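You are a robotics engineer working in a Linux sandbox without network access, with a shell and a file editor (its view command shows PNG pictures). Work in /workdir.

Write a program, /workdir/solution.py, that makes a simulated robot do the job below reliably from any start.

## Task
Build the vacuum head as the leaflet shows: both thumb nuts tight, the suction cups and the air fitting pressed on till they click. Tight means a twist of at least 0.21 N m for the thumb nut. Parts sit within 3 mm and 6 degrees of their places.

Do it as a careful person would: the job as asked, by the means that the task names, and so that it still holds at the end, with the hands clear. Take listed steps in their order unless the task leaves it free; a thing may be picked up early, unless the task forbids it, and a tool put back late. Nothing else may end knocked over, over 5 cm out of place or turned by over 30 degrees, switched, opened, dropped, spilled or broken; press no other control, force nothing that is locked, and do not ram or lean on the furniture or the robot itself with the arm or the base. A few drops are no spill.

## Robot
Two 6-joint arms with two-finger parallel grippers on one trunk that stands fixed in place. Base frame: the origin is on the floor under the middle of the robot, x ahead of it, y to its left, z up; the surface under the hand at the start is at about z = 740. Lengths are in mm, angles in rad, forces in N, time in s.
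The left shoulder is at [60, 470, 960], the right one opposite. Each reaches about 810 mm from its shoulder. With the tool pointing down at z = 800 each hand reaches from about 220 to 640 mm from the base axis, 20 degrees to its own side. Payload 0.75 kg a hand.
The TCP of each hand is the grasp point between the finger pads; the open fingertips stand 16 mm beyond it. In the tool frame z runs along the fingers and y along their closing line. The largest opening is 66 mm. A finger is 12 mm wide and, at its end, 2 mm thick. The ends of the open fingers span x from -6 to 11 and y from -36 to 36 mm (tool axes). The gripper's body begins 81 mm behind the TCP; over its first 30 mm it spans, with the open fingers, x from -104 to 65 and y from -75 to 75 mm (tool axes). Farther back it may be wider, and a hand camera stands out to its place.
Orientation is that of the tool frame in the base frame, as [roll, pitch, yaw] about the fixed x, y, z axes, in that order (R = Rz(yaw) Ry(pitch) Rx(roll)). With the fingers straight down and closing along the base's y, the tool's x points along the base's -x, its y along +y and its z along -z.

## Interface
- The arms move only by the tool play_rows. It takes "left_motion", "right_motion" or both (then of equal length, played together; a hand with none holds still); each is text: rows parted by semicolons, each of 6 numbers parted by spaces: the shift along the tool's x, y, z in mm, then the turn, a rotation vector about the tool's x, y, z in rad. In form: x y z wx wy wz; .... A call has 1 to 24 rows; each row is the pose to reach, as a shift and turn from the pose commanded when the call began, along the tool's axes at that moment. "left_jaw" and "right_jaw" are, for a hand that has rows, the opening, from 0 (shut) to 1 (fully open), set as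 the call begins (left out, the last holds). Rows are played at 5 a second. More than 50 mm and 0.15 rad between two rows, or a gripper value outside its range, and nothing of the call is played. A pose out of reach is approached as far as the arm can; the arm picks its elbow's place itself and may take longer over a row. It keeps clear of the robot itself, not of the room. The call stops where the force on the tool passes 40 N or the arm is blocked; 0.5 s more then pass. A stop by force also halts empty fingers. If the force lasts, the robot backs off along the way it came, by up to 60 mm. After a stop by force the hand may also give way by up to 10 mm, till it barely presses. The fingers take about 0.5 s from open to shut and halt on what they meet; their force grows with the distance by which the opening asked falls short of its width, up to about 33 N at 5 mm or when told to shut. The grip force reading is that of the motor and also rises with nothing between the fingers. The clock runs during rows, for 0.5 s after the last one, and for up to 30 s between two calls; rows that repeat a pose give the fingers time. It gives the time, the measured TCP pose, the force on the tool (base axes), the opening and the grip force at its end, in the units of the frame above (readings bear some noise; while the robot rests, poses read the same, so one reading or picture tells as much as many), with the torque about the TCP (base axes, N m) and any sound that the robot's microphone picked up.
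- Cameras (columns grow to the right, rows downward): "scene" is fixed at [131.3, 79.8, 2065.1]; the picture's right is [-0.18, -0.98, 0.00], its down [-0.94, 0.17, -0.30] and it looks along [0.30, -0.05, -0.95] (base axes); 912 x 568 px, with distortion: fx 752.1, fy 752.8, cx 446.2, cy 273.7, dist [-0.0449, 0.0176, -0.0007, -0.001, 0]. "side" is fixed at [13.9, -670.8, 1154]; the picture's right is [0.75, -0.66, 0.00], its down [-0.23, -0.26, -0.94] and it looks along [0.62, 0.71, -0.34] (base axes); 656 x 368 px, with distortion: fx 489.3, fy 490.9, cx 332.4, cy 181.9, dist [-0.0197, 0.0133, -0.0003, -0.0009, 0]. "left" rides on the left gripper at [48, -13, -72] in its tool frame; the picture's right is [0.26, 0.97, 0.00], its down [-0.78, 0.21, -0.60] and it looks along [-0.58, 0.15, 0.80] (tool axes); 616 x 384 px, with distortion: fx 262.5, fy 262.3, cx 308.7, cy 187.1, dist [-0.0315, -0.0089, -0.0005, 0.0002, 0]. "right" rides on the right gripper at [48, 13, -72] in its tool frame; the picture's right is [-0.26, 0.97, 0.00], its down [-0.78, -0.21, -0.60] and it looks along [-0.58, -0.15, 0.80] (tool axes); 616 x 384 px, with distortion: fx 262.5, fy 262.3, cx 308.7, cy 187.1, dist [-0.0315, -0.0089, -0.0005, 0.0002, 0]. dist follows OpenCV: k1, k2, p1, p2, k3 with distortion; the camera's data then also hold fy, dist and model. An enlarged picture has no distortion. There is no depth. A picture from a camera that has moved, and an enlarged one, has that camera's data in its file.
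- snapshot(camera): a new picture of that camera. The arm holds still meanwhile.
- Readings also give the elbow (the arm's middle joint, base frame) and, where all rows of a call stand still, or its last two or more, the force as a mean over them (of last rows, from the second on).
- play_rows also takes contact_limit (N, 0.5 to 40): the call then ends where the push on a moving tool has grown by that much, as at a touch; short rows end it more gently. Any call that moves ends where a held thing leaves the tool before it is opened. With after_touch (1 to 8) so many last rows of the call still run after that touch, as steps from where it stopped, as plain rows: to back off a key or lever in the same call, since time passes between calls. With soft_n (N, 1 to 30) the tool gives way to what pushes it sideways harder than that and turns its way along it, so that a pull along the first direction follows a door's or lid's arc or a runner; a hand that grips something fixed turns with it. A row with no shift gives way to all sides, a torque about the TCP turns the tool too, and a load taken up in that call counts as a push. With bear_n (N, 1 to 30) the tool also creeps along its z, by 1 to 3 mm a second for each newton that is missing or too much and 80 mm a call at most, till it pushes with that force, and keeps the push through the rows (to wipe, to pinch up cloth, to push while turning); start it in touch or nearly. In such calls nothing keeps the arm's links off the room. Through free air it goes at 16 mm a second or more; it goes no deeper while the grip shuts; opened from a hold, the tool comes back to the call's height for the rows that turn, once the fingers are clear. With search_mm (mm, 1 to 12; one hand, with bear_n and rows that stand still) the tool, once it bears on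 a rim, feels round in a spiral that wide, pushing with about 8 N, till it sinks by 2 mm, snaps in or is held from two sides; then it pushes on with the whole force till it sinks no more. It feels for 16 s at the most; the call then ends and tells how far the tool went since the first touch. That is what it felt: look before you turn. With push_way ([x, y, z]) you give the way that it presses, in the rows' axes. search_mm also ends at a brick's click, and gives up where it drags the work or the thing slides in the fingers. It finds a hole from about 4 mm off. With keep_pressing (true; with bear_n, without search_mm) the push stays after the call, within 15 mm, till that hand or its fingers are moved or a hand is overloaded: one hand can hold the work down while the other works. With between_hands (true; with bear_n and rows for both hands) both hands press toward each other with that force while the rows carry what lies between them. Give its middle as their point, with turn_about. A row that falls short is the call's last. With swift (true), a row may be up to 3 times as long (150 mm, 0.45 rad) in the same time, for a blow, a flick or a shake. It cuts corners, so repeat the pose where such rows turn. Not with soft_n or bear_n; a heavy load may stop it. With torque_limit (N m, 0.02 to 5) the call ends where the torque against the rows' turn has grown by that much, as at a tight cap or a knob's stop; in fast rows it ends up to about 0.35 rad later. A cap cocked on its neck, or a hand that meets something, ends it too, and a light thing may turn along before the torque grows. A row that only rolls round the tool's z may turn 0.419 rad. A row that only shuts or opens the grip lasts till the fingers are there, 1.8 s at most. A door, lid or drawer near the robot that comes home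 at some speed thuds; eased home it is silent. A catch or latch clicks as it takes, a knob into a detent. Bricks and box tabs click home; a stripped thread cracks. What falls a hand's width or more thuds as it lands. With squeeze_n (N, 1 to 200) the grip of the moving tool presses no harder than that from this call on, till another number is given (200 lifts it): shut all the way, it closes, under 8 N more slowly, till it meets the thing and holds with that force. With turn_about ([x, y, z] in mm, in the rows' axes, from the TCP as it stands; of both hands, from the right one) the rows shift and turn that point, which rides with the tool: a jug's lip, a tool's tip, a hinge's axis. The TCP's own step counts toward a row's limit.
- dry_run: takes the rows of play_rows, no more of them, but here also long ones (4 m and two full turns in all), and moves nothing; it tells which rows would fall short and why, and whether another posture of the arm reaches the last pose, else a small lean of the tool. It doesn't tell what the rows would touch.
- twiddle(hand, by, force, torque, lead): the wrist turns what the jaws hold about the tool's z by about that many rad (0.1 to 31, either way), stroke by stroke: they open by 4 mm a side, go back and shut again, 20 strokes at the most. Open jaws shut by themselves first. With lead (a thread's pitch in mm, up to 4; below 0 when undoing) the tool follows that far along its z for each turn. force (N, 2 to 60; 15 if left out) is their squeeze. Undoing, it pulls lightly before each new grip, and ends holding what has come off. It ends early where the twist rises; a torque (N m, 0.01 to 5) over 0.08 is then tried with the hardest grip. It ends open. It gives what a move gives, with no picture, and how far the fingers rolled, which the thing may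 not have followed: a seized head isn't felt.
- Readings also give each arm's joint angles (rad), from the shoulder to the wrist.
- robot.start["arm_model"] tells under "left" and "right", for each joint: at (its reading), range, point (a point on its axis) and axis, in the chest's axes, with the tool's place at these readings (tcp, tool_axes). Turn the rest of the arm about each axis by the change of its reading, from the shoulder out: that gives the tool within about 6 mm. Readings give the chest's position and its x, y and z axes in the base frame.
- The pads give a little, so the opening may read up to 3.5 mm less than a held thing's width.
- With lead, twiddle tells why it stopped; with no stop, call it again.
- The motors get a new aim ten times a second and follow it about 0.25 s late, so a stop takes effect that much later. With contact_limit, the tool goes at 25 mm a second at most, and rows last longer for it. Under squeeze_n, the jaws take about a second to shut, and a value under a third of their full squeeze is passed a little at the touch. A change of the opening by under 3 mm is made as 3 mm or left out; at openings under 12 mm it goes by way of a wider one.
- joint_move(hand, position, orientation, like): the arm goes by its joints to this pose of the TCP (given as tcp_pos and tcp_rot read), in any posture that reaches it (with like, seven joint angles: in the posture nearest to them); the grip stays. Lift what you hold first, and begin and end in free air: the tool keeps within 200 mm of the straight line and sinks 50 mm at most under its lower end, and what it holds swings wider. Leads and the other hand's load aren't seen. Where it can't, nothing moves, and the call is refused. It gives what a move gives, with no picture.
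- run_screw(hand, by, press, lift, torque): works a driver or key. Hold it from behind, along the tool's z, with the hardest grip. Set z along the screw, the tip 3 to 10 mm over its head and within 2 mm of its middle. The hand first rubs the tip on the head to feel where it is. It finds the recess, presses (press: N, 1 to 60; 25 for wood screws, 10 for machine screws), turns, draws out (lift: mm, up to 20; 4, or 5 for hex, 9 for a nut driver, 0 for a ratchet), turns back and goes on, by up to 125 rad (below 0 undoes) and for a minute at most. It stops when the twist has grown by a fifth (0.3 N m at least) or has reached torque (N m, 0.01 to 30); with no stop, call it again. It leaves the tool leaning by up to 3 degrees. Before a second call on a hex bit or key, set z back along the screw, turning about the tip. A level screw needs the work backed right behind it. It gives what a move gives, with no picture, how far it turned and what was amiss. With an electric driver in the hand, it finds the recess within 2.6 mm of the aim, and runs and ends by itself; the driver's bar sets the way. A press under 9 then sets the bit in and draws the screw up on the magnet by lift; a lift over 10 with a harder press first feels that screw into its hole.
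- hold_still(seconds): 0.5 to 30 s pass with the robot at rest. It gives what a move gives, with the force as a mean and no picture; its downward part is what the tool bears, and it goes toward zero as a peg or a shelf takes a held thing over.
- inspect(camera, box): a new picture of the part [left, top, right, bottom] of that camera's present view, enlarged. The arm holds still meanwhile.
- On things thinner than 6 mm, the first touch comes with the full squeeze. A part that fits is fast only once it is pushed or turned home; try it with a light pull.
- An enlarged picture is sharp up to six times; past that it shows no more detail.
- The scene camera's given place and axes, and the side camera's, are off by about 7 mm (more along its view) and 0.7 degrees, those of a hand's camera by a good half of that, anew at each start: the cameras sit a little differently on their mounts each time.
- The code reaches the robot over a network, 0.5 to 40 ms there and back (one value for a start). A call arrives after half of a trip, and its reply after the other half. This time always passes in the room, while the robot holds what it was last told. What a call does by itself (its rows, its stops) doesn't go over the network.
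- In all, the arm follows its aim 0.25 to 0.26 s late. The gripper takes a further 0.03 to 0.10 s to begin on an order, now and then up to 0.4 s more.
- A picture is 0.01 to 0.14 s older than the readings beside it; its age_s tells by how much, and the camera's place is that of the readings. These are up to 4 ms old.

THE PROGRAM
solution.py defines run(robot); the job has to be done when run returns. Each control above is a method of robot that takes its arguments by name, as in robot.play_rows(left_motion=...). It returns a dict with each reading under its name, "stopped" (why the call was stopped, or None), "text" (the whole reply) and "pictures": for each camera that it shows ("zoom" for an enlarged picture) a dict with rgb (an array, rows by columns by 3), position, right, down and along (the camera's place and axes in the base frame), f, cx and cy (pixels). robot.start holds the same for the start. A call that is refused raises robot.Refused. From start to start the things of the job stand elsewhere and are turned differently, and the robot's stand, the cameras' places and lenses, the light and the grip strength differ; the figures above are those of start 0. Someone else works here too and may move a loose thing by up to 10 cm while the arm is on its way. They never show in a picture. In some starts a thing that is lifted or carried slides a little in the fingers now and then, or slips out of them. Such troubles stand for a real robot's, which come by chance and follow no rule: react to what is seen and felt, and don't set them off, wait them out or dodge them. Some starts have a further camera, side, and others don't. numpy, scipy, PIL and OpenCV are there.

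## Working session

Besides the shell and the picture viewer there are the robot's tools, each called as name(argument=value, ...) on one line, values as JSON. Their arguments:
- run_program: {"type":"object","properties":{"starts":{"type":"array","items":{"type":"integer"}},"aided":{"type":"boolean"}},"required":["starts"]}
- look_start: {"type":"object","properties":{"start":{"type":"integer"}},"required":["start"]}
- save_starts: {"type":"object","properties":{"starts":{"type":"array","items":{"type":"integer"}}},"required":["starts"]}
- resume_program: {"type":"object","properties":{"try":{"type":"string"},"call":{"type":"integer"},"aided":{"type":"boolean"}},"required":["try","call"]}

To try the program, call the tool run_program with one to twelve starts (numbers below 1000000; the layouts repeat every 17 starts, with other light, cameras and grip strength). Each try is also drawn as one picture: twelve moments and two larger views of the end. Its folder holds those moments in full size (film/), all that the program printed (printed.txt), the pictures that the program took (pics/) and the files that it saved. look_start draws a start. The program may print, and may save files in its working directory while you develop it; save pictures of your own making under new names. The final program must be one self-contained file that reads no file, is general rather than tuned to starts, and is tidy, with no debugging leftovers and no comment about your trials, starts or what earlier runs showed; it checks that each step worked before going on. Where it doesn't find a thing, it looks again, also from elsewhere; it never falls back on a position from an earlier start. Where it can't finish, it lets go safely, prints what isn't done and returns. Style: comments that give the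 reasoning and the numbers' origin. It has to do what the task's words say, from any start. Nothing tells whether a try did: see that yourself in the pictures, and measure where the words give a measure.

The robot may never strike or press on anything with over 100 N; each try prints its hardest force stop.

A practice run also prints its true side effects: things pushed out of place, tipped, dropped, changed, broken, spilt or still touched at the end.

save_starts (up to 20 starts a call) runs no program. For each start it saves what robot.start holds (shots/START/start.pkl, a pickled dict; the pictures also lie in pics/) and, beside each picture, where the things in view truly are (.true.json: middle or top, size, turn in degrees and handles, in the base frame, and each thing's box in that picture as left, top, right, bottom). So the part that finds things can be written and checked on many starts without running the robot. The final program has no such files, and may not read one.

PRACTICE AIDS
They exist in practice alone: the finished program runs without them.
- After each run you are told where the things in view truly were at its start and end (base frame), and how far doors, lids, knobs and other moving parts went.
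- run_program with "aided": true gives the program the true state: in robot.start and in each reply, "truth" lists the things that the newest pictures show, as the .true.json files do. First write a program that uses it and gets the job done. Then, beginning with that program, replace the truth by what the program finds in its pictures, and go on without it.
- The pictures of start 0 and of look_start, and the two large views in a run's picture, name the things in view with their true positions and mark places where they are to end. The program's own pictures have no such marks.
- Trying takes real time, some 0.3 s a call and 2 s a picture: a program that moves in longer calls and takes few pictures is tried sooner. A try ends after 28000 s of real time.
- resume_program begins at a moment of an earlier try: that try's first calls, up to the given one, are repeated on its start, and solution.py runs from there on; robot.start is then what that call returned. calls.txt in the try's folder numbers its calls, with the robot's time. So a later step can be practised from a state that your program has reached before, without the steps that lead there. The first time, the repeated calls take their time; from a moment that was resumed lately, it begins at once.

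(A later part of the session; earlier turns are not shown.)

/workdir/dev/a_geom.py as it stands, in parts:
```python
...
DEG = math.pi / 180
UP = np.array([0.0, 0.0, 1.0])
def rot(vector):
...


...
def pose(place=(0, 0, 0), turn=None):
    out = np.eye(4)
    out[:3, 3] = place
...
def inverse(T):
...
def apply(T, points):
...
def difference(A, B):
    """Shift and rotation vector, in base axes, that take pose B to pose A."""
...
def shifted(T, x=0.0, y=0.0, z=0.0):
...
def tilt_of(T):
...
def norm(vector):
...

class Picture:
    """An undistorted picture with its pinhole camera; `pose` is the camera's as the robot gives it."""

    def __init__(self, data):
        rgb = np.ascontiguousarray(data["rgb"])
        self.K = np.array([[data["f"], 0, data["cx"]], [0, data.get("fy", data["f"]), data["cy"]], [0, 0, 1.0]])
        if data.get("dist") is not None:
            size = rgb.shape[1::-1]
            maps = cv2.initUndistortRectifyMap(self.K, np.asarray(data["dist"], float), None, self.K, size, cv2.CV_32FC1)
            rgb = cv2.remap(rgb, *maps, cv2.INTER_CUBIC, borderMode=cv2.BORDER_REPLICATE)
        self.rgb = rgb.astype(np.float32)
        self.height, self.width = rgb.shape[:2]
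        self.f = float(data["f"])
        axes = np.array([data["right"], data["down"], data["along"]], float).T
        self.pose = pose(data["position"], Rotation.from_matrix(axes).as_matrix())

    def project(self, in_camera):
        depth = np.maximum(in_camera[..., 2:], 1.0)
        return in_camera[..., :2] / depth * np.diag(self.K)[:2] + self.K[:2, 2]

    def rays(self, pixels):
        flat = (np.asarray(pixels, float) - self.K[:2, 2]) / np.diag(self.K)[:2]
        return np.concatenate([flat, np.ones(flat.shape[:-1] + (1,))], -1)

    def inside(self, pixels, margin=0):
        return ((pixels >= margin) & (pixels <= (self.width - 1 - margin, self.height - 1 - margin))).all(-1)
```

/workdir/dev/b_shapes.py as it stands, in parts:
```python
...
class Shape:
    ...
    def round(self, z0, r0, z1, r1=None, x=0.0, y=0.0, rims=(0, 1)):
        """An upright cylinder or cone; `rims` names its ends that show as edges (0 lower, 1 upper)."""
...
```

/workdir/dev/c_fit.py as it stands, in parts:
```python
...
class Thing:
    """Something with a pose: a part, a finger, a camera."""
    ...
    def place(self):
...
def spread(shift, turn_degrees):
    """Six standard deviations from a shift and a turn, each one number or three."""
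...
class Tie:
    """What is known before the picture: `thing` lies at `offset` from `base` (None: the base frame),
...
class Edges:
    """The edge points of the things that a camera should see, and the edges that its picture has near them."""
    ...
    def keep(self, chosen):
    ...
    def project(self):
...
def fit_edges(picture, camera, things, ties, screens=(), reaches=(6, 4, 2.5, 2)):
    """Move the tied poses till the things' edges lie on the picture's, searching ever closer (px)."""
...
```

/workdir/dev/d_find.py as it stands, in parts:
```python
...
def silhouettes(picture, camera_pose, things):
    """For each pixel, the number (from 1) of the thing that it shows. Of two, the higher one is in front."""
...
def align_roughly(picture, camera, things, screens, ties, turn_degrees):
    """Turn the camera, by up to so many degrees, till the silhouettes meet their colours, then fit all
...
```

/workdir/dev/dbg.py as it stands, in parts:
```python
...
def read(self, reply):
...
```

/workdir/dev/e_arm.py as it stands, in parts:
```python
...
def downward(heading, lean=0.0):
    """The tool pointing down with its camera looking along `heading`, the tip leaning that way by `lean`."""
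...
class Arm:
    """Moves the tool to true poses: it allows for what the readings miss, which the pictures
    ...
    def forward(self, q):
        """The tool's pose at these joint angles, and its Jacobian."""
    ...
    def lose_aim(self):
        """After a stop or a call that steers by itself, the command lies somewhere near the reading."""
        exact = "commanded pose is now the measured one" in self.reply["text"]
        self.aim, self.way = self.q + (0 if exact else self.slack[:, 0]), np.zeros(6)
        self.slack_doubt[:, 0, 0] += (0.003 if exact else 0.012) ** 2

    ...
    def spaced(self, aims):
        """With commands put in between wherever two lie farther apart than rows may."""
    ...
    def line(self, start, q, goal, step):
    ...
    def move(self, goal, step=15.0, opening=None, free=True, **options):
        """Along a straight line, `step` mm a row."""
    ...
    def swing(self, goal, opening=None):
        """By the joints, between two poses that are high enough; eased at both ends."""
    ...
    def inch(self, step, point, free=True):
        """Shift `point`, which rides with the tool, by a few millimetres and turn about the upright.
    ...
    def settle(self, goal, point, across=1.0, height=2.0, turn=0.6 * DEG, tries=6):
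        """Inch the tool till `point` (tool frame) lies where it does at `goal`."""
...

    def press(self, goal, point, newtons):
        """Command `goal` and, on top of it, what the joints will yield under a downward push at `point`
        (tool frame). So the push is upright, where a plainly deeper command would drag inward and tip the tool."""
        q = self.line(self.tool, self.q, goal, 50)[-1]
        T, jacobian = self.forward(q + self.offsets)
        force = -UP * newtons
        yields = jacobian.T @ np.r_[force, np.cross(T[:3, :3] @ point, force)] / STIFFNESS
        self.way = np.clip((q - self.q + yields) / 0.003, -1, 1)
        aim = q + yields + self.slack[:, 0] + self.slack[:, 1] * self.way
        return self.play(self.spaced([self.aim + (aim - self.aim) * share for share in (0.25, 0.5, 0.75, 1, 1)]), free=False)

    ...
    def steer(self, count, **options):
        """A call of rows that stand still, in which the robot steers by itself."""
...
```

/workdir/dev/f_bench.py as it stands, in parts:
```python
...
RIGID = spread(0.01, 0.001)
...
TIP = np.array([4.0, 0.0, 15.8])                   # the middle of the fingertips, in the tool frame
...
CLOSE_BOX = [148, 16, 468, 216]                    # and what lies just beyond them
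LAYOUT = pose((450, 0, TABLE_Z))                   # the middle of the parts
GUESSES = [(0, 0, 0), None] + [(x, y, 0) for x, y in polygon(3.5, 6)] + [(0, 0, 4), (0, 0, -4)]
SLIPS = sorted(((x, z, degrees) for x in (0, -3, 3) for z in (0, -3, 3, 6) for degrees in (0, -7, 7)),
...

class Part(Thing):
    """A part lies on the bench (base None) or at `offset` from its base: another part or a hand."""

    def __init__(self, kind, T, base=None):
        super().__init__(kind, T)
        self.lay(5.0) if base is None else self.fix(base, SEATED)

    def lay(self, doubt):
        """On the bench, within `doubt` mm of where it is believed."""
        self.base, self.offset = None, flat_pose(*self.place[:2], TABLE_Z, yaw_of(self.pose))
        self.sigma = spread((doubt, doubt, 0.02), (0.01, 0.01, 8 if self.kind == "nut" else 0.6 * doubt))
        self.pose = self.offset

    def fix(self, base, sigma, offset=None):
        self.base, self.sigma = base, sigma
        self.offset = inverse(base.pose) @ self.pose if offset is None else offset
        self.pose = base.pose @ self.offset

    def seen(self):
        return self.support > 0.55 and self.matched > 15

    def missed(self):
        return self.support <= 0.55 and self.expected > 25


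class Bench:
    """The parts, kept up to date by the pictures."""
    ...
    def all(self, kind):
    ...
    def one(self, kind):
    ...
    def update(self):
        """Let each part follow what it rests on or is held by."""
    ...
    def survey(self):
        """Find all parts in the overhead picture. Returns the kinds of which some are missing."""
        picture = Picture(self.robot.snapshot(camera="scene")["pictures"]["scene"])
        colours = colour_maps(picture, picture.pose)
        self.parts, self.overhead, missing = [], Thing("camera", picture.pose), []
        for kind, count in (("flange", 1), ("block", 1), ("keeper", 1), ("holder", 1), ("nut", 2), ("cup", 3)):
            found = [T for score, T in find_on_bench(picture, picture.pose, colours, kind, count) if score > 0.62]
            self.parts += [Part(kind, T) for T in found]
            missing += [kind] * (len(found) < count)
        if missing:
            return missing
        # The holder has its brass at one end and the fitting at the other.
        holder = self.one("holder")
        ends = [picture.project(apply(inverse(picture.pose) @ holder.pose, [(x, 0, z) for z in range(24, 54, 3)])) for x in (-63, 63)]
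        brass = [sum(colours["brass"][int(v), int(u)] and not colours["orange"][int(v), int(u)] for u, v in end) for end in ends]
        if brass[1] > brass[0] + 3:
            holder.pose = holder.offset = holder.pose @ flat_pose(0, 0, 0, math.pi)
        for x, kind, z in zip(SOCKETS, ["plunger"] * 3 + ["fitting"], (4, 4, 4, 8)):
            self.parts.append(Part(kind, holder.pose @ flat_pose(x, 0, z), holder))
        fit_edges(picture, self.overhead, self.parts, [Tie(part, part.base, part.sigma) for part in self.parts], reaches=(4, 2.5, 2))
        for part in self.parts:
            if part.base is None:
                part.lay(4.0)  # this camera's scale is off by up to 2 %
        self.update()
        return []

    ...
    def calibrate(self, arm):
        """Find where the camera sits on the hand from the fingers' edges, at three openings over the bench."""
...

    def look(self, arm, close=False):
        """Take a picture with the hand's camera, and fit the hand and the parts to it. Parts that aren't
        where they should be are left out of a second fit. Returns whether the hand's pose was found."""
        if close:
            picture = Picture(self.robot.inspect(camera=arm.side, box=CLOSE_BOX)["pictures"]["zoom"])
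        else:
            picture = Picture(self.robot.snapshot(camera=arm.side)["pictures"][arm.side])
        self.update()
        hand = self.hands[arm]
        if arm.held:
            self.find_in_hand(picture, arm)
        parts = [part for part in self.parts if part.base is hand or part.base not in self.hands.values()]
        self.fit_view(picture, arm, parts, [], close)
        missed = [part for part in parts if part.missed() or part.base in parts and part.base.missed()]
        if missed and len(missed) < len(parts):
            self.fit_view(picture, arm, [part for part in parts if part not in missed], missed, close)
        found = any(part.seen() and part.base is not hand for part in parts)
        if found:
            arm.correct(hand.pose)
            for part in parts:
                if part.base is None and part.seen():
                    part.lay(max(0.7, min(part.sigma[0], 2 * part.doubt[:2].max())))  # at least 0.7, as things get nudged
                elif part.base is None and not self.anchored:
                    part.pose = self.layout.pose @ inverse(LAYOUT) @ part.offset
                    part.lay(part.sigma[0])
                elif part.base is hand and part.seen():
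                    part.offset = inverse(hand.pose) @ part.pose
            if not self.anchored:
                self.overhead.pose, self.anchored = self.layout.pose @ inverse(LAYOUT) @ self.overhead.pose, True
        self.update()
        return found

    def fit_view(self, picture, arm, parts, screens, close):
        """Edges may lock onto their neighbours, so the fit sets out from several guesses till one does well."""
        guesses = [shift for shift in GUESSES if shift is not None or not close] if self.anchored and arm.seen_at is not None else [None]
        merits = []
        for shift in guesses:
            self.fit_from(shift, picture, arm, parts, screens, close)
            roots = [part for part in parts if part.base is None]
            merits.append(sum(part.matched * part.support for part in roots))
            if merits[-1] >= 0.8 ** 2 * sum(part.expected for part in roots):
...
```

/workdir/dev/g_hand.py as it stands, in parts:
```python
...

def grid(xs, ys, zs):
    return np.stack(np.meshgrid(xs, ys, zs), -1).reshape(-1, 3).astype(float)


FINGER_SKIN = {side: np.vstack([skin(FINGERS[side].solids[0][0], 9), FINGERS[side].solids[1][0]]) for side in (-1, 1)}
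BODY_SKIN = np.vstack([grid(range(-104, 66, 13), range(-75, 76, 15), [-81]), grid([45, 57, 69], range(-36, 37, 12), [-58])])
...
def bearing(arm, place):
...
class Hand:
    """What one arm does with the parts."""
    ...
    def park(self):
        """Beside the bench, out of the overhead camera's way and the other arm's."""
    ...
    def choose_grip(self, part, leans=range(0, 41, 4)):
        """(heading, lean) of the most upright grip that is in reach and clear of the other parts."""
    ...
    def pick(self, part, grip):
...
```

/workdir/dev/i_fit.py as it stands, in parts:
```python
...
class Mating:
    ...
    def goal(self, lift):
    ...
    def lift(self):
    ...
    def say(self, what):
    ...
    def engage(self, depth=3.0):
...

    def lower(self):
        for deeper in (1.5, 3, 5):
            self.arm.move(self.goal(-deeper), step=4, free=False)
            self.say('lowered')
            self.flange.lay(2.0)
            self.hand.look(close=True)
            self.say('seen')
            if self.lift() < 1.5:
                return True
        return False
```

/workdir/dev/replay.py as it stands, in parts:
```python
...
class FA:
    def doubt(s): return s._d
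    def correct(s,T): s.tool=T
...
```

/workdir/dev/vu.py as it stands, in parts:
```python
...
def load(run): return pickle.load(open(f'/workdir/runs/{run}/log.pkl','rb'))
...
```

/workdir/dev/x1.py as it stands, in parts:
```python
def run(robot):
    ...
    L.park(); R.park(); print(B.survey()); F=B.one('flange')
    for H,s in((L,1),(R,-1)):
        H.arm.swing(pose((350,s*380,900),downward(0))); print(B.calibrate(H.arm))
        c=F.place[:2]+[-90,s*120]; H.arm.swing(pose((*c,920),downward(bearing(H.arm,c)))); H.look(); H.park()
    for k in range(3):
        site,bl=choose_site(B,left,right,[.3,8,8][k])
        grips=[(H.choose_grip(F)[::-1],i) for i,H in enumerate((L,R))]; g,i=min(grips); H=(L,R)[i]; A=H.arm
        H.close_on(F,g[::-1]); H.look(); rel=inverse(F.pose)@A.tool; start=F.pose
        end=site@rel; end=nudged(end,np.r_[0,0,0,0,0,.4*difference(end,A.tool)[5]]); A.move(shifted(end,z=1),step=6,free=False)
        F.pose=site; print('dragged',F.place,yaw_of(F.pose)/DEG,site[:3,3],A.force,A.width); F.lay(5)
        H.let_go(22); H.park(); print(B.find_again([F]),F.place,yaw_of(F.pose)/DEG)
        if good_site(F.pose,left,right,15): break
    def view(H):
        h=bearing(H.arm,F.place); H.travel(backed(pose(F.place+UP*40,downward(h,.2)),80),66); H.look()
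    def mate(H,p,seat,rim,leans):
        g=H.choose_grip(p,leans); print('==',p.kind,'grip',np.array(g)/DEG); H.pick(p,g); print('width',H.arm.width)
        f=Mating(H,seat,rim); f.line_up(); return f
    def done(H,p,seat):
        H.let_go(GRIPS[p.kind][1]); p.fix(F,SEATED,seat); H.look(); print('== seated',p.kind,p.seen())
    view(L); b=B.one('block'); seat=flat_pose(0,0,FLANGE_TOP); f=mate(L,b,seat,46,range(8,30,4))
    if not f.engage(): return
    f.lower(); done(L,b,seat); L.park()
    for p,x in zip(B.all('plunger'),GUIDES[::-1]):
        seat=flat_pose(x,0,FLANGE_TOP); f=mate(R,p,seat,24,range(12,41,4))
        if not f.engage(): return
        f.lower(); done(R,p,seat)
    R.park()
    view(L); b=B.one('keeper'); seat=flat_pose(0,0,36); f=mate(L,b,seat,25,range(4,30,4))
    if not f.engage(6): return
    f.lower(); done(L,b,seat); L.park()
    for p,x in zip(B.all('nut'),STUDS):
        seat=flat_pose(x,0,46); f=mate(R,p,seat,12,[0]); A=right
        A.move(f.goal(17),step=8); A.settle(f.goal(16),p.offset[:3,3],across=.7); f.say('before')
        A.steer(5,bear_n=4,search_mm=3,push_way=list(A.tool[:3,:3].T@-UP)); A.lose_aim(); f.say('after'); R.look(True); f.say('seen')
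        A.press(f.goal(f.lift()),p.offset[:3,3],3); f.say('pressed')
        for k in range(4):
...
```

```bash
cd /workdir && cat >> dev/c_fit.py <<'E'


def hunt(picture, camera, things, screens, pivot, turns, shifts):
    """Try every turn about `pivot` with every shift, and return the displacement of the things that
    lays most of their edges on edges of the same direction in the picture."""
    edges = Edges(picture, camera, things, screens, 2.5)
    if len(edges.points) < 20:
        return np.eye(4)
    edges.keep(np.unique(np.linspace(0, len(edges.points) - 1, 250).astype(int)))
    blur = max(1.1, 0.6 * picture.f / np.median(edges.depth))  # so that steps of 1.5 mm miss nothing
    smooth = cv2.GaussianBlur(picture.rgb, (0, 0), blur)
    down, right = np.gradient(smooth / (smooth.mean(2, keepdims=True) + 60) * 0 + np.log(np.maximum(smooth, 0) + 60), axis=(0, 1))
    total = np.sqrt((down ** 2 + right ** 2).sum(2)) + 1e-6
    strength = np.tanh(total * blur / 0.04) * (total / cv2.dilate(total, np.ones((2 * int(blur) + 3,) * 2))) ** 2
    maps = np.array([strength * (np.linalg.norm(right * math.cos(a) + down * math.sin(a), axis=2) / total) ** 6
                     for a in np.arange(12) * math.pi / 12])
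    maps[:, silhouettes(picture, camera.pose, screens) > 0] = 0.25
    maps = np.pad(maps, ((0, 0), (1, 1), (1, 1)), constant_values=0.25)
    direction = np.round(np.arctan2(edges.normals[:, 1], edges.normals[:, 0]) * 12 / math.pi).astype(int) % 12
    back, best = inverse(camera.pose), (-1, None)
    for turn in turns:
        seen = apply(back, (edges.world - pivot) @ rot(turn).T + pivot) + (shifts @ back[:3, :3].T)[:, None]
        pixels = np.clip(picture.project(seen) + 1.5, 0, (picture.width + 1, picture.height + 1)).astype(int)
        scores = maps[direction, pixels[..., 1], pixels[..., 0]].mean(1) - 0.003 * np.linalg.norm(shifts, axis=1) - 0.1 * norm(turn)
        if scores.max() > best[0]:
            best = scores.max(), pose(pivot + shifts[scores.argmax()], rot(turn)) @ pose(-pivot)
    return best[1]
E
python3 - <<'E'
def sub(fn,a,b,cnt=1):
    s=open(fn).read(); assert a in s,(fn,a); open(fn,'w').write(s.replace(a,b,cnt))
sub('dev/c_fit.py','smooth / (smooth.mean(2, keepdims=True) + 60) * 0 + ','')
s=open('dev/g_hand.py').read(); a=s.index('def grid('); b=s.index('FINGER_SKIN =')
grid=s[a:b]; open('dev/g_hand.py','w').write(s[:a]+s[b:])
sub('dev/a_geom.py','class Picture:',grid+'class Picture:')
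s=open('dev/f_bench.py').read()
a=s.index('GUESSES ='); b=s.index('\n\nclass Part')
s=s[:a].rstrip('\n')+'\n'+s[b:]
a=s.index('    def look(self')
s=s[:a]+'''    def look(self, arm, close=False):
        """Take a picture with the hand's camera, and fit the hand and the parts to it. Parts that fit badly are
        hunted for near by, and left out if that doesn't help. Returns whether the hand's pose was found."""
        if close:
            picture = Picture(self.robot.inspect(camera=arm.side, box=CLOSE_BOX)["pictures"]["zoom"])
        else:
            picture = Picture(self.robot.snapshot(camera=arm.side)["pictures"][arm.side])
        self.update()
        hand = self.hands[arm]
        if arm.held:
            self.find_in_hand(picture, arm)
        parts = [part for part in self.parts if part.base is hand or part.base not in self.hands.values()]
        moves = {}
        self.fit_view(picture, arm, parts, [], moves)
        weak = {part: part.support for part in parts if part.base is None and part.expected > 25 and part.support < 0.72}
        if weak and self.anchored and arm.seen_at is not None:
            if not any(part.seen() and part.base is None and part not in weak for part in parts):
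                self.update()
            eye = hand.pose
            self.update()
            hand.pose = eye
            moves = {part: self.hunt_on_bench(picture, arm, part) for part in weak}
            self.fit_view(picture, arm, parts, [], moves)
            if any(part.support < support - 0.05 for part, support in weak.items()):
                moves = {part: move for part, move in moves.items() if part.support >= weak[part] - 0.05}
                self.fit_view(picture, arm, parts, [], moves)
        missed = [part for part in parts if part.missed() or part.base in parts and part.base.missed()]
        if missed and len(missed) < len(parts):
            self.fit_view(picture, arm, [part for part in parts if part not in missed], missed, moves)
        found = any(part.seen() and part.base is not hand for part in parts)
        if found:
            arm.correct(hand.pose)
            for part in parts:
                if part.base is None and part.seen():
                    part.lay(max(0.7, min(part.sigma[0], 2 * part.doubt[:2].max())))  # at least 0.7, as things get nudged
                elif part.base is None and not self.anchored:
                    part.pose = self.layout.pose @ inverse(LAYOUT) @ part.offset
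                    part.lay(part.sigma[0])
                elif part.base is hand and part.seen():
                    part.offset = inverse(hand.pose) @ part.pose
            if not self.anchored:
                self.overhead.pose, self.anchored = self.layout.pose @ inverse(LAYOUT) @ self.overhead.pose, True
        self.update()
        return found

    def fit_view(self, picture, arm, parts, screens, moves):
        """One joint fit of the hand and these parts, some of which set out from a displaced pose."""
        self.update()
        hand = self.hands[arm]
        camera, fingers = Thing("camera", hand.pose @ arm.mount), self.fingers(arm, hand)
        ties = [Tie(hand, None, arm.doubt())] + [Tie(thing, hand, RIGID) for thing in [camera] + fingers]
        # Until a hand has seen it, the whole layout may be off by 35 mm, as the overhead camera's aim is.
        self.layout = None if self.anchored else Thing("layout", LAYOUT)
        if self.layout:
            ties.append(Tie(self.layout, None, spread((20, 20, 0.01), (0.01, 0.01, 0.8))))
        ties += [Tie(part, part.base or self.layout, part.sigma) for part in parts if part.base not in parts]
        stiff, loose = ([Tie(part, part.base, RIGID if rigid else part.sigma) for part in parts if part.base in parts] for rigid in (1, 0))
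        for part in parts:
            part.pose = moves.get(part.base or part, np.eye(4)) @ part.pose
        for tie in ties:
            if tie.thing in moves:
                tie.sigma = np.maximum(tie.sigma, np.abs(difference(tie.thing.pose, tie.offset)) * (1, 1, 0, 0, 0, 1))
        if arm.seen_at is None:
            align_roughly(picture, camera, parts, fingers + screens, ties + stiff, 12)
        close = picture.f > 400
        fit_edges(picture, camera, parts, ties + stiff, fingers + screens, (6, 4) if moves else (14, 9, 6) if close else (8, 6, 4))
        self.picture = picture
        self.edges = fit_edges(picture, camera, parts, ties + loose, fingers + screens, (4, 3) if close else (2.5, 2))
        for part in parts:  # what rests on a part bears that part out as well
            if part.base in parts and not part.missed():
                part.base.expected += part.expected
                part.base.matched += part.matched

    def hunt_on_bench(self, picture, arm, part):
        hand = self.hands[arm]
        screens = self.fingers(arm, hand) + [arm.held] * bool(arm.held)
        steps = np.arange(-12, 12.1, 1.5)
        turns = grid([0], [0], np.arange(-10, 10.1, 1.25) * DEG if part.shape.radius > 20 else [0])
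        return hunt(picture, Thing("camera", hand.pose @ arm.mount), [p for p in self.parts if part in (p, p.base)],
                    screens, part.place, turns, grid(steps, steps, (-2.5, 0, 2.5)))

    def find_in_hand(self, picture, arm):
        """Fit the held part alone. If that goes badly, it may have slid or swivelled between the pads."""
        hand, part = self.hands[arm], arm.held
        camera, before, fits = Thing("camera", hand.pose @ arm.mount), part.pose, []
        screens = self.fingers(arm, hand) + [p for p in self.parts if p is not part and norm(p.place - part.place) < 110]
        for again in (False, True):
            part.pose = before
            if again:
                turns, shifts = grid([0], np.arange(-15, 15.1, 1.5) * DEG, [0]), grid(range(-6, 7), [0], range(-6, 13))
                part.pose = hunt(picture, camera, [part], screens, apply(hand.pose, TIP), *(
                    steps @ hand.pose[:3, :3].T for steps in (turns, shifts))) @ before
            fit_edges(picture, camera, [part], [Tie(part, hand, part.sigma)], screens, np.array([5, 3, 2]) * picture.f / 260)
            if part.seen():
                fits.append((part.support - 0.1 * again, again, part.pose))
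                if part.support > 0.8:
                    break
        part.pose = max(fits)[2] if fits else before
        part.fix(hand, part.sigma)
'''
s=s.replace('''            if not any(part.seen() and part.base is None and part not in weak for part in parts):
                self.update()
            eye = hand.pose
            self.update()
            hand.pose = eye
''','''            self.update()
''')
open('dev/f_bench.py','w').write(s)
E
python3 dev/replay.py 017 45 46 47 48 52 53 54 55 58
```

```text
45 True 1.0s [-0.07 -0.05 -1.03] [-0.18  0.08  0.  ] fl0.77/848 bl0.95/387 nu0.50/21 pl0.96/207 (array([11.22, -0.61, 46.71]), array([-13.91,   0.75]))
46 True 0.7s [-0.21 -0.04 -1.59] [-0.15  0.01  0.  ] fl0.72/821 bl0.92/395 pl0.95/203 (array([11.32, -0.62, 46.74]), array([-14.09,   0.79]))
47 True 0.5s [0.24 0.03 0.21] [ 0.19 -0.26  0.19] fl0.88/650 bl0.94/277 nu0.77/30 nu0.79/55 cu0.96/24 pl0.77/17 pl0.90/47 pl0.97/57 None
48 True 0.5s [-1.1  -1.6   0.66] [ 0.1  -0.12  0.43] fl0.92/745 bl0.95/247 ho0.92/160 nu0.83/39 cu1.00/54 cu0.98/54 cu0.95/58 pl0.92/55 pl0.97/58 pl0.97/70 fi0.70/14 None
52 True 0.6s [-2.07 -2.12  3.4 ] [-0.11  0.16 -0.16] fl0.86/236 ke0.93/526 ho0.97/32 nu0.76/57 cu0.96/26 (array([ 2.82, -0.17, 16.45]), array([-4.01,  0.59]))
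53 True 0.8s [-0.26  0.13  1.  ] [-0.03  0.16  0.01] fl0.75/394 bl0.40/34 ke0.91/497 nu0.66/65 (array([ 2.89, -0.13, 16.03]), array([-4.1 ,  0.98]))
54 True 0.8s [-0.44  0.38  1.06] [-0.01  0.23  0.03] fl0.80/566 bl0.95/111 ke0.88/470 nu0.64/51 (array([ 2.65, -0.09, 15.72]), array([-2.3 ,  0.44]))
55 True 0.7s [-0.56 -0.12  1.65] [-0.14  0.15 -0.05] fl0.86/592 bl1.00/98 ke0.91/471 nu0.70/23 (array([ 2.65, -0.09, 15.73]), array([-2.36,  0.62]))
58 True 0.7s [-0.38  0.1   0.73] [-0.18  0.01 -0.02] fl0.93/533 bl0.96/47 ke0.92/473 (array([ 2.3 , -0.04, 14.59]), array([ 2.16, -0.02]))
```

View /workdir/m1.png

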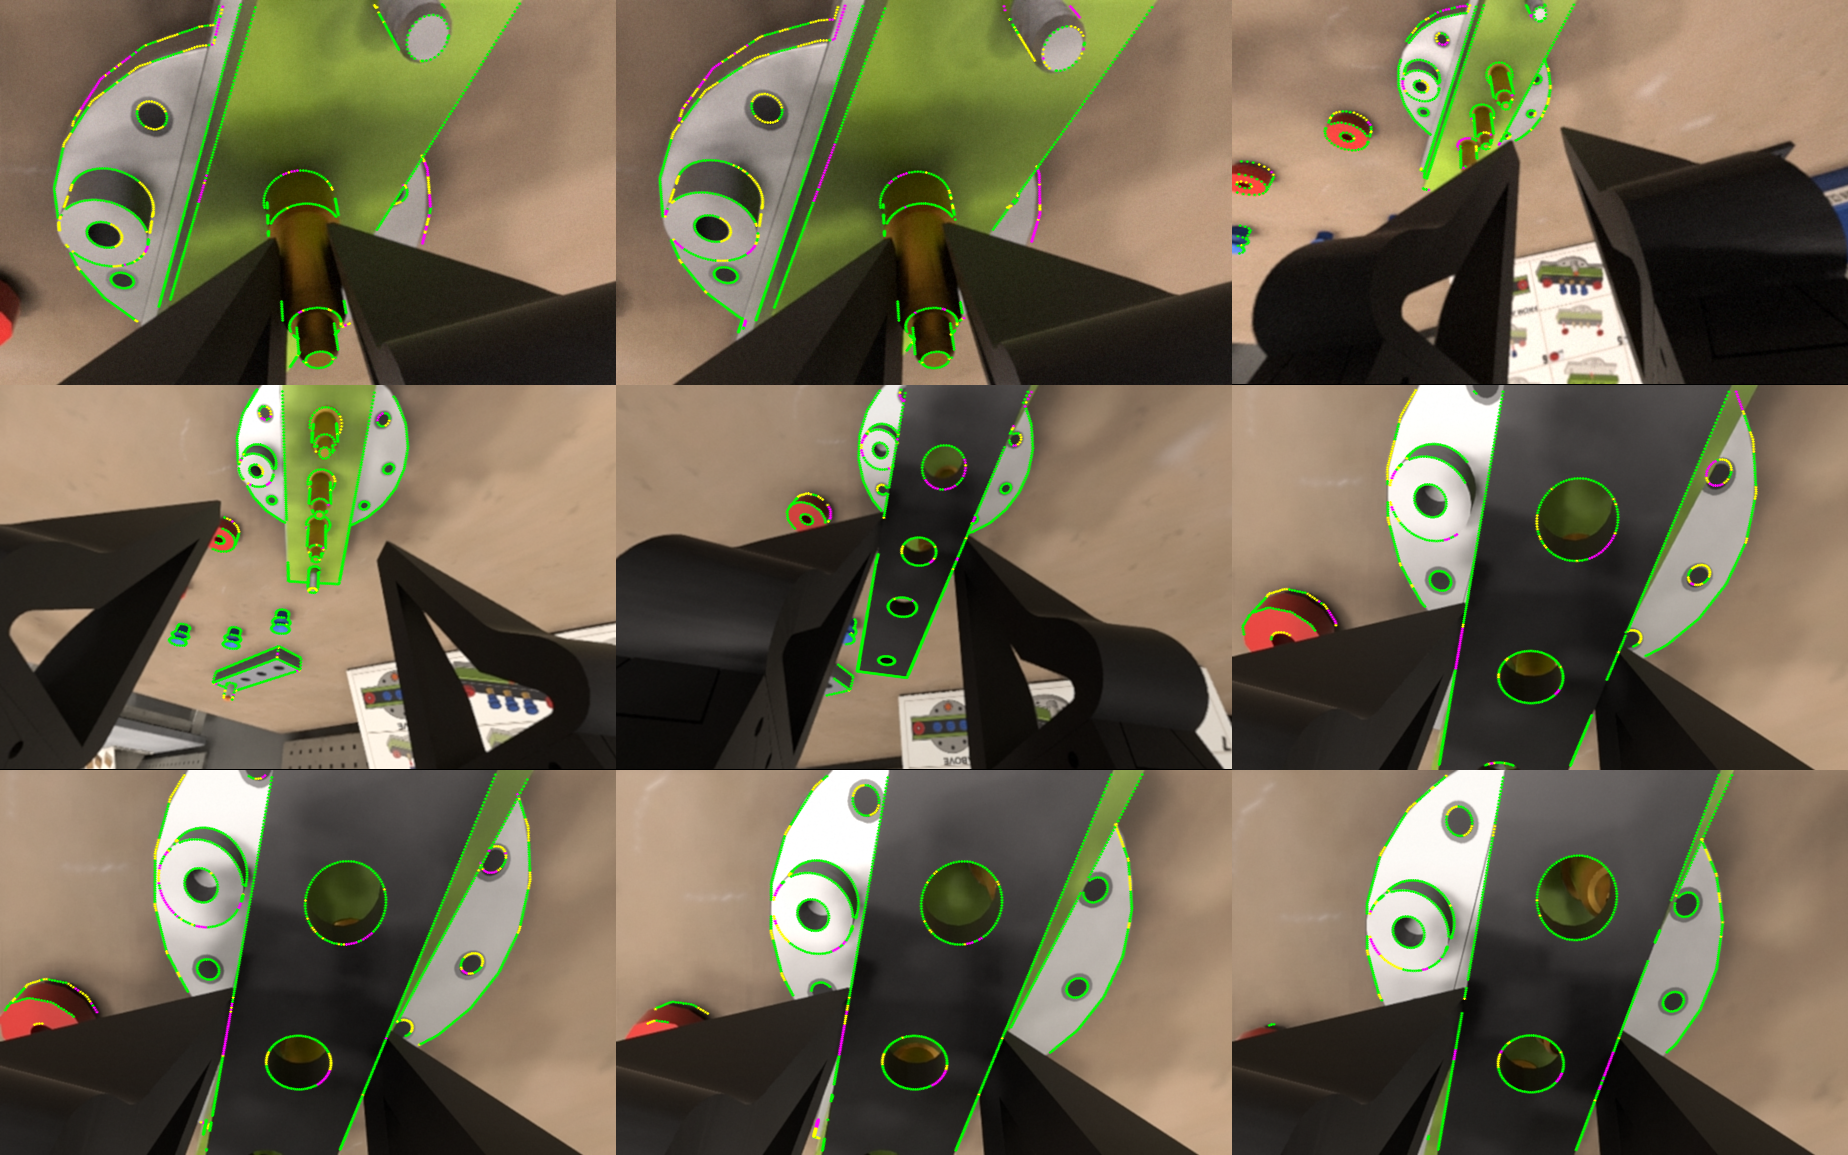

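```bash
cd /workdir && cat >> dev/dbg.py <<'E'
_LOG = []
_play, _lose = Arm.play, Arm.lose_aim
def _rec(self, what):
    J = self.forward(self.q)[1]; w = np.r_[self.reply[self.side + '_force'], np.array(self.reply[self.side + '_ft_torque']) * 1000]
    _LOG.append(dict(what=what, side=self.side, t=self.reply['clock'], aim=self.aim.copy(), q=self.q.copy(), way=self.way.copy(), slack=self.slack.copy(), tau=J.T @ w / 1000, w=w, held=self.held and self.held.kind))
    _pk.dump(_LOG, open('log.pkl', 'wb'))
def play(self, aims, opening=None, free=True, **o):
    r = _play(self, aims, opening, free, **o); _rec(self, 'free' if free else 'touch'); return r
def lose(self):
    _rec(self, 'lost ' + str(self.reply['stopped'])[:12]); _lose(self)
Arm.play, Arm.lose_aim = play, lose
E
cat > dev/x2.py <<'E'

def run(robot):
    left,right=Arm(robot,'left'),Arm(robot,'right'); B=Bench(robot,[left,right]); L,R=Hand(left,B),Hand(right,B)
    L.park(); R.park(); print(B.survey()); F=B.one('flange')
    for H,s in((L,1),):
        H.arm.swing(pose((350,s*380,900),downward(0))); print(B.calibrate(H.arm))
        c=F.place[:2]+[-90,s*120]; H.arm.swing(pose((*c,920),downward(bearing(H.arm,c)))); H.look(); H.park()
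    b=B.one('block'); L.pick(b,L.choose_grip(b,[8])); A=left
    for k in range(2):
        A.move(shifted(A.tool,z=-22),step=5); z=A.tool[2,3]
        A.steer(5,bear_n=6,search_mm=1,push_way=list(A.tool[:3,:3].T@-UP)) if k else A.steer(5,bear_n=6,push_way=list(A.tool[:3,:3].T@-UP))
        print('after',A.tool[:3,3],A.force); A.lose_aim()
        for i in range(16):
            v=A.tool[:3,:3].T@UP*(2 if i>1 else 0)
            A.read(robot.play_rows(left_motion='%f %f %f 0 0 0;'%tuple(v)+'%f %f %f 0 0 0'%tuple(v))); print(i,A.tool[:3,3],A.force); _rec(A,'up')
        A.lose_aim(); A.move(shifted(A.tool,z=z+22-A.tool[2,3]))
    # a search that stops: closed fingers into nothing
E
sed -i 's/        exact = "commanded pose is now the measured one" in self.reply\["text"\]/        exact = False/' dev/e_arm.py
python3 - <<'E'
s=open('/workdir/dev/x1.py').read()
s=s.replace("    f.lower(); done(L,b,seat); L.park()\n    for p,x in zip(B.all('plunger')","""    A=left
    for i in range(14):
        v=A.tool[:3,:3].T@UP*(2 if i>1 else 0)
        A.read(robot.play_rows(left_motion='%f %f %f 0 0 0;'%tuple(v)+'%f %f %f 0 0 0'%tuple(v))); print(i,A.tool[:3,3],A.force); _rec(A,'up')
    return
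    for p,x in zip(B.all('plunger')""")
open('/workdir/dev/x2.py','w').write(s)
E
dev/mk.sh g_hand.py h_site.py i_fit.py dbg.py x2.py
```

```text
(no output)
```

run_program(starts=[3], aided=true)

```text
start 3: the program ran to its end; ended at 186 s after 113 calls; force stops 0; side effects: ph block is still touched; picture: runs/018_start3/film.png
truly, at the start (base frame, mm): flange plate middle [527.0, 24.0, 769.0], turned -85.0 degrees; guide block middle [433.0, 260.0, 752.0], turned -53.0 degrees; keeper plate middle [601.0, 280.0, 745.0], turned -92.0 degrees; brass plunger middle [574.0, -234.0, 773.0], turned -91.0 degrees; brass plunger middle [573.0, -276.0, 773.0], turned -91.0 degrees; brass plunger middle [573.0, -318.0, 773.0], turned -91.0 degrees; suction cup middle [486.0, -144.0, 751.0], turned -119.0 degrees; suction cup middle [425.0, -279.0, 751.0], turned -53.0 degrees; suction cup middle [474.0, -228.0, 751.0], turned -73.0 degrees; thumb nut middle [359.0, -89.0, 748.0], turned -53.0 degrees; thumb nut middle [368.0, -192.0, 748.0], turned -105.0 degrees; air fitting middle [572.0, -360.0, 766.0], turned -91.0 degrees; plunger holder middle [573.0, -297.0, 750.0], turned -91.0 degrees
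truly, at the end (base frame, mm): flange plate middle [345.0, 16.0, 769.0], turned -36.0 degrees; guide block middle [346.0, 16.0, 783.0], turned -37.0 degrees; keeper plate middle [601.0, 280.0, 745.0], turned -92.0 degrees; brass plunger middle [574.0, -234.0, 773.0], turned -91.0 degrees; brass plunger middle [573.0, -276.0, 773.0], turned -91.0 degrees; brass plunger middle [573.0, -318.0, 773.0], turned -91.0 degrees; suction cup middle [486.0, -144.0, 751.0], turned -119.0 degrees; suction cup middle [425.0, -279.0, 751.0], turned -53.0 degrees; suction cup middle [474.0, -228.0, 751.0], turned -73.0 degrees; thumb nut middle [359.0, -89.0, 748.0], turned -53.0 degrees; thumb nut middle [368.0, -192.0, 748.0], turned -105.0 degrees; air fitting middle [572.0, -360.0, 766.0], turned -91.0 degrees; plunger holder middle [573.0, -297.0, 750.0], turned -91.0 degrees; leaflet middle [803.0, 10.0, 873.0], turned -101.0 degrees
0.  -0.  -0.6] [ 0.1  0.  -0. ] fl0.7/521 
dragged [340.   0. 740.] -35.0 [340.   0. 740.] [ 2.8  3.8 -0.6] 20.3
[] [362.   4. 740.] -42.00000000000039
  L6 l t=101 0.1s  corr [-0.8  0.3  1.8] [-0.4  0.2 -0.1] fl0.9/334 ho0.9/212 nu0.8/70 cu1.0/34 cu1.0/60 cu1.0/63 pl0.9/30 pl0.9/17 pl0.9/12 fi1.0/13 
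  L7 l t=103 0.1s  corr [-0.2  0.4 -1.1] [ 0.  0. -0.] fl0.9/512 ho0.9/32 nu0.8/84 cu1.0/35 cu1.0/70 cu1.0/73 
  L8 l t=107 0.1s  corr [-0.2 -0.   0.1] [-0.1 -0.1 -0. ] fl0.9/537 nu0.8/60 cu1.0/36 cu1.0/67 
dragged [340.   0. 740.] -35.0 [340.   0. 740.] [ 6.2 -3.6 -2.6] 21.6
[] [356.   6. 740.] -36.00000000000042
  L9 l t=132 0.1s  corr [1.1 0.9 0.9] [-0.1  0.2  0. ] fl0.9/436 ho0.9/235 nu0.8/22 nu0.8/52 cu1.0/53 cu1.0/52 cu0.9/60 pl0.8/34 pl0.8/31 pl0.9/30 fi0.8/15 
== block grip [-53.51   8.  ]
  L10 l t=137 0.1s  corr [-0.1 -0.1 -2.5] [ 0.2 -0.4  0. ] bl1.0/374 ke1.0/181 ho0.9/31 pl1.0/12 
  L11 l t=138 0.1s  corr [-0.  -0.1  0.4] [-0.   0.1 -0. ] bl1.0/536 ke1.0/133 ho0.8/18 
  L12 l t=142 0.1s  corr [0.1 0.1 0.1] [ 0. -0.  0.] bl1.0/647 ke1.0/37 
width 43.7
  L13 l t=150 0.2s  corr [ 0.1 -0.   1.9] [ 0.1  0.1 -0. ] fl0.9/93 bl1.0/639 ke1.0/52 ho0.9/93 nu0.7/47 cu1.0/39 pl0.9/39 held [ 4.43  0.01 25.36] [-7.39 -0.6 ]
  L14 l t=151 0.2s  corr [-0.1  0.3 -0.3] [-0.2  0.2 -0. ] fl0.8/191 bl1.0/577 nu0.8/43 held [ 4.45  0.17 25.26] [-7.51 -0.65]
   before search: t 157 lift 49.4 (rim 46) err [-0.4   0.91  0.06] tilt 0.2 [ 2.5 -3.5 -3.5] 43.7
  STOP stopped in row 5 (left hand): it sank and bears again, or is held from two sides; the commanded pose is now the measured one
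   after search: t 173 lift 18.1 (rim 46) err [ 4.32 -5.35 -0.34] tilt 1.5 [-1.   0.2 -2.5] 43.7
  L15 l t=173 0.5s  corr [ 0.3 -0.4 -0.5] [ 0.4 -0.1 -0. ] fl0.8/417 bl1.0/614 held [ 5.59  0.03 25.39] [-12.04  -0.25]
   seen: t 173 lift 17.3 (rim 46) err [ 0.7  -0.62  0.02] tilt 3.4 [-1.   0.2 -2.5] 43.7
0 [351.77  10.41 795.26] [ 0.  -0.3 -1.8]
1 [351.95  10.12 795.55] [-0.6  0.  -2. ]
2 [351.8   10.35 795.53] [ 0.3 -0.7 -2.8]
3 [351.5   10.84 795.52] [ 0.8 -1.  -5.7]
4 [351.68  10.64 795.85] [ 0.6 -1.6 -6.6]
5 [351.33  11.23 795.84] [ 0.5 -1.3 -5.4]
6 [350.94  11.47 795.9 ] [ 0.6 -3.1 -6.4]
7 [350.69  11.93 795.91] [ 3.9 -3.3 -5.8]
8 [350.09  12.98 795.96] [ 2.6 -4.2 -7. ]
9 [349.53  13.83 796.22] [ 2.6 -3.1 -7.3]
10 [348.8   15.27 796.8 ] [ 0.9 -1.3 -9.4]
11 [348.36  15.8  797.3 ] [  0.7  -1.6 -10.4]
12 [348.25  15.93 797.39] [  1.7  -1.8 -11.3]
13 [348.01  16.3  797.52] [ 1.8 -3.1 -9.5]
```

```bash
cd /workdir && cat > dev/t15.py <<'E'
import pickle,glob,sys,numpy as np
np.set_printoptions(precision=1,suppress=True,linewidth=200)
L=pickle.load(open(sorted(glob.glob('/workdir/runs/*'))[-1]+'/log.pkl','rb'))
K=np.array([43,265,227,10.4,37,10.4])
for r in L[int(sys.argv[2]):]:
    if r['side']==sys.argv[1]: print('%4.0f %-6s'%(r['t'],r['what'][:6]),'a-q',(r['aim']-r['q'])*1e3,'tau/K',r['tau']/K*1e3,'c',r['slack'][1:3,0]*1e3,'way',r['way'][:3])
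E
python3 dev/t15.py left 45 | cut -c1-170 | head -60
```

```text
 131 free   a-q [  4.5  -7.1 -21.8  -3.7  -9.2   0.1] tau/K [-5.7 -0.4  3.5 -8.7 16.7 -1.1] c [-17. -14.] way [ 1.  1. -1.]
 132 free   a-q [  4.7 -36.2 -21.6  -4.   -3.9  -3.7] tau/K [-9.9  3.1  1.1 -8.6 -3.8  2.4] c [-20.8 -14.5] way [ 1. -1. -1.]
 136 free   a-q [ -8.1 -22.6  -7.8   8.9  -6.6 -11.4] tau/K [  5.2   1.4  -3.2   8.1 -15.4  -0.8] c [-12.1 -14.4] way [-1. -1.  1.]
 137 free   a-q [ -6.1   0.3 -13.4   8.3  -6.6  -7. ] tau/K [ 3.6 -0.7 -1.   2.2 -2.2 -4.6] c [-11.8 -17.8] way [-1.  1.  1.]
 138 free   a-q [  5.1  -6.  -19.3  13.4  -4.2 -11.6] tau/K [1.8 0.7 2.7 2.4 9.3 1.1] c [-16.1 -14.4] way [ 1.  1. -1.]
 140 free   a-q [  4.4  -6.5 -16.5  15.7  -6.2 -13.7] tau/K [-3.9 -0.4  2.1 -5.4  8.6  0.9] c [-17.3 -12.3] way [ 1.  1. -1.]
 140 free   a-q [  6.3  -8.8 -10.7   2.4  -9.9   1.3] tau/K [ 7.1  0.1  3.1  3.9 11.   0.4] c [-18.8 -12.3] way [1. 1. 0.]
 142 touch  a-q [  5.9  -9.8 -11.1   3.4 -11.7   5.4] tau/K [ -9.5  -0.8   3.  -16.2  12.4   4.6] c [-18.8 -12.3] way [1. 1. 0.]
 144 touch  a-q [  3.1 -35.  -20.    7.5  -4.   -3.2] tau/K [-13.1   6.    3.1 -19.   -2.1  -0.1] c [-18.8 -12.3] way [ 1. -1. -1.]
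 146 free   a-q [  0.3 -40.9 -11.    4.5  -7.9  -3.2] tau/K [ -4.9   5.8   3.6 -13.8  -2.   -1.3] c [-26.7  -6.3] way [ 1. -1. -1.]
 149 free   a-q [  6.6  -7.9 -30.2  -7.8  -2.6  15. ] tau/K [ 4.   4.2  6.9  6.7 22.7 -3.9] c [-21.1 -21.5] way [ 1.  1. -1.]
 150 free   a-q [  6.3  -7.2 -27.8  -7.1  -3.8   9.1] tau/K [ 2.   4.6  5.6  4.2 14.8 -3.1] c [-20.1 -21.6] way [ 1.  1. -1.]
 151 free   a-q [  2.1 -10.7  -6.9  -1.   -9.4   0.5] tau/K [ 5.2 -0.2 -1.1  2.7 -4.6 -2.3] c [-21.5 -17.3] way [1. 1. 1.]
 152 free   a-q [ -6.8 -11.1 -13.6  -4.2  -6.    9.1] tau/K [-3.1  2.7  1.7 -6.8  0.6 -2.1] c [-22.3 -18.6] way [-1.  1.  1.]
 153 free   a-q [ -5.9 -16.4 -17.1   2.   -8.6   6.1] tau/K [-4.1  5.1  6.4 -0.6 16.9 -4.3] c [-24.6 -18.6] way [-1.  1.  0.]
 154 free   a-q [  3.8 -39.1 -16.   -2.5  -9.6   1.8] tau/K [-6.7  4.9  4.2 -6.6  7.  -1.9] c [-25.4 -18.6] way [ 1. -1.  0.]
 154 free   a-q [  2.  -41.8 -17.   -1.8  -3.6  -6.6] tau/K [ -1.6   4.6   0.3  -2.7 -11.2  -1.3] c [-26.7 -18.6] way [ 1. -1.  0.]
 155 free   a-q [ -6.8 -41.8 -19.3  -2.7   0.8  -2.2] tau/K [  6.3   5.1  -1.    8.8 -19.3  -2. ] c [-27.5 -18.6] way [-1. -1.  0.]
 156 free   a-q [ -7.2 -41.3 -18.8  -2.1   2.9  -1.3] tau/K [  4.9   3.2  -3.9   5.8 -28.4   0.9] c [-27.9 -18.6] way [-1. -1.  0.]
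 157 free   a-q [ -7.2 -41.5 -18.2  -1.5   2.9  -2.6] tau/K [ -3.2   5.3  -1.   -0.7 -19.5   0.9] c [-28.1 -18.6] way [-1. -1.  0.]
 173 lost s a-q [ -14.3  -51.3 -116.5   19.9  128.4  -32.3] tau/K [ 9.8  4.5  2.9  8.7 -2.6 -0.5] c [-28.1 -18.6] way [-1. -1.  0.]
 175 up     a-q [ -1.6 -28.5 -17.9  -1.2  -2.5   1.2] tau/K [ 1.6  2.7  0.9 -2.5 -6.3  2.6] c [-28.1 -18.6] way [0. 0. 0.]
 176 up     a-q [ -1.6 -28.5 -16.9  -1.2  -2.5   1.2] tau/K [ 5.5  3.5  2.1  7.  -2.8  4.7] c [-28.1 -18.6] way [0. 0. 0.]
 176 up     a-q [ -1.7 -28.3 -17.3  -1.1  -3.3   1.1] tau/K [ 0.8  4.2  1.2  1.1 -9.9  4.4] c [-28.1 -18.6] way [0. 0. 0.]
 177 up     a-q [ -1.8 -29.  -15.5  -1.   -8.7   0.1] tau/K [ -1.6   9.7   4.   -3.1 -11.5   0.6] c [-28.1 -18.6] way [0. 0. 0.]
 178 up     a-q [ -1.7 -29.  -14.3  -1.   -9.4   0.2] tau/K [  4.4  11.2   4.5   3.6 -13.6   1.4] c [-28.1 -18.6] way [0. 0. 0.]
 179 up     a-q [ -1.4 -29.  -13.8  -2.2 -13.6   1.8] tau/K [  3.7   8.8   3.2   2.4 -13.8   0.9] c [-28.1 -18.6] way [0. 0. 0.]
 180 up     a-q [ -1.8 -28.7 -14.   -2.3 -15.6   0.9] tau/K [ 15.7  10.3   2.6  15.1 -19.2  -3.6] c [-28.1 -18.6] way [0. 0. 0.]
 181 up     a-q [ -1.5 -28.4 -14.4  -3.3 -17.8   2.4] tau/K [-19.3   7.5  -1.4 -28.6 -31.5   2. ] c [-28.1 -18.6] way [0. 0. 0.]
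 182 up     a-q [ -1.8 -28.3 -13.7  -2.4 -25.1   1.7] tau/K [  1.1   9.8  -0.1  -3.3 -32.5   0.2] c [-28.1 -18.6] way [0. 0. 0.]
 183 up     a-q [ -1.8 -27.7 -13.6  -2.9 -31.1   2.1] tau/K [ -5.8  11.5   2.2 -12.  -23.6  -2.8] c [-28.1 -18.6] way [0. 0. 0.]
 184 up     a-q [ -1.8 -27.2 -11.5  -2.9 -43.    2.3] tau/K [  0.1  17.    8.1   0.8 -11.9  -2.3] c [-28.1 -18.6] way [0. 0. 0.]
 184 up     a-q [ -1.8 -26.9  -9.8  -3.9 -49.6   3.8] tau/K [  4.5  19.    9.2   5.5 -11.9  -3.5] c [-28.1 -18.6] way [0. 0. 0.]
 185 up     a-q [ -1.6 -27.1  -9.   -4.4 -51.6   4.3] tau/K [ -6.1  20.4   9.4  -2.3 -14.4   2.2] c [-28.1 -18.6] way [0. 0. 0.]
 186 up     a-q [ -1.5 -26.6  -9.4  -5.  -53.6   5.2] tau/K [  2.6  16.3   5.7   0.2 -20.2  -3.2] c [-28.1 -18.6] way [0. 0. 0.]
```

```bash
cd /workdir && python3 - <<'E'
def sub(fn,a,b,cnt=1):
    s=open(fn).read(); assert a in s,(fn,a); open(fn,'w').write(s.replace(a,b,cnt))
sub('dev/e_arm.py','''        exact = False
        self.aim, self.way = self.q + (0 if exact else self.slack[:, 0]), np.zeros(6)
        self.slack_doubt[:, 0, 0] += (0.003 if exact else 0.012) ** 2
''','''        self.aim, self.way = self.q + self.slack[:, 0], np.zeros(6)
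        self.slack_doubt[:, 0, 0] += 0.01 ** 2
''')
sub('dev/e_arm.py','''    def press(self''','''    def haul(self, goal):
        """Move against friction. Sideways the arm gives 10 mm for each newton, so what it trails is added on."""
        self.move(goal, step=6, free=False)
        q = self.line(self.tool, self.q, goal, 50)[-1]
        for _ in range(3):
            if self.reply["stopped"] or norm(goal[:2, 3] - self.tool[:2, 3]) < 3:
                break
            self.play(self.spaced([self.aim + (q - self.q) * share for share in (0.2, 0.4, 0.6, 0.8, 0.8)]), free=False)

    def press(self''')
sub('dev/x1.py',"A.move(shifted(end,z=1),step=6,free=False)","A.haul(shifted(end,z=1))")
sub('dev/x1.py',"if not f.engage(): return\n    f.lower(); done(L","if not f.peck(): return\n    f.lower(); done(L")
sub('dev/x1.py',"if not f.engage(6): return","if not f.peck(): return")
s=open('dev/i_fit.py').read()
a=s.index('    def lower(self)')
s=s[:a]+'''    def tilt(self):
        return tilt_of(self.arm.tool @ self.part.offset)

    def peck(self):
        arm, foot = self.arm, self.part.offset[:3, 3]
        for attempt in range(6):
            arm.move(self.goal(self.rim + 6), step=5)
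            arm.settle(self.goal(self.rim + 3), foot, across=0.5, height=1.5, turn=0.25 * DEG)
            self.hand.look(close=True)
            arm.settle(self.goal(self.rim + 3), foot, across=0.5, height=2.0, turn=0.25 * DEG, tries=4)
            self.say('before peck')
            arm.inch(np.r_[0, 0, self.rim - 5.5 - self.lift(), 0], self.foot(), free=False)
            self.say('pecked')
            self.hand.look(close=True)
            self.say('seen')
            if self.lift() < self.rim - 2.7 and self.tilt() < 1.5 * DEG:
                return True
            arm.move(self.goal(self.rim + 12), step=5, free=False)
            self.hand.look(close=True)
        return False

    def lower(self):
        deeper = 1.5
        for attempt in range(6):
            if self.lift() < 1.8:
                return True
            target = max(-deeper, self.lift() - 22)
            deeper += 1.5 * (target < 0)
            self.arm.move(self.goal(target), step=3, free=False)
            self.say('lowered')
            self.flange.lay(2.0)
            self.hand.look(close=True)
            self.say('seen')
        return False
'''
open('dev/i_fit.py','w').write(s)
E
dev/mk.sh g_hand.py h_site.py i_fit.py dbg.py x1.py
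```

```text
(no output)
```

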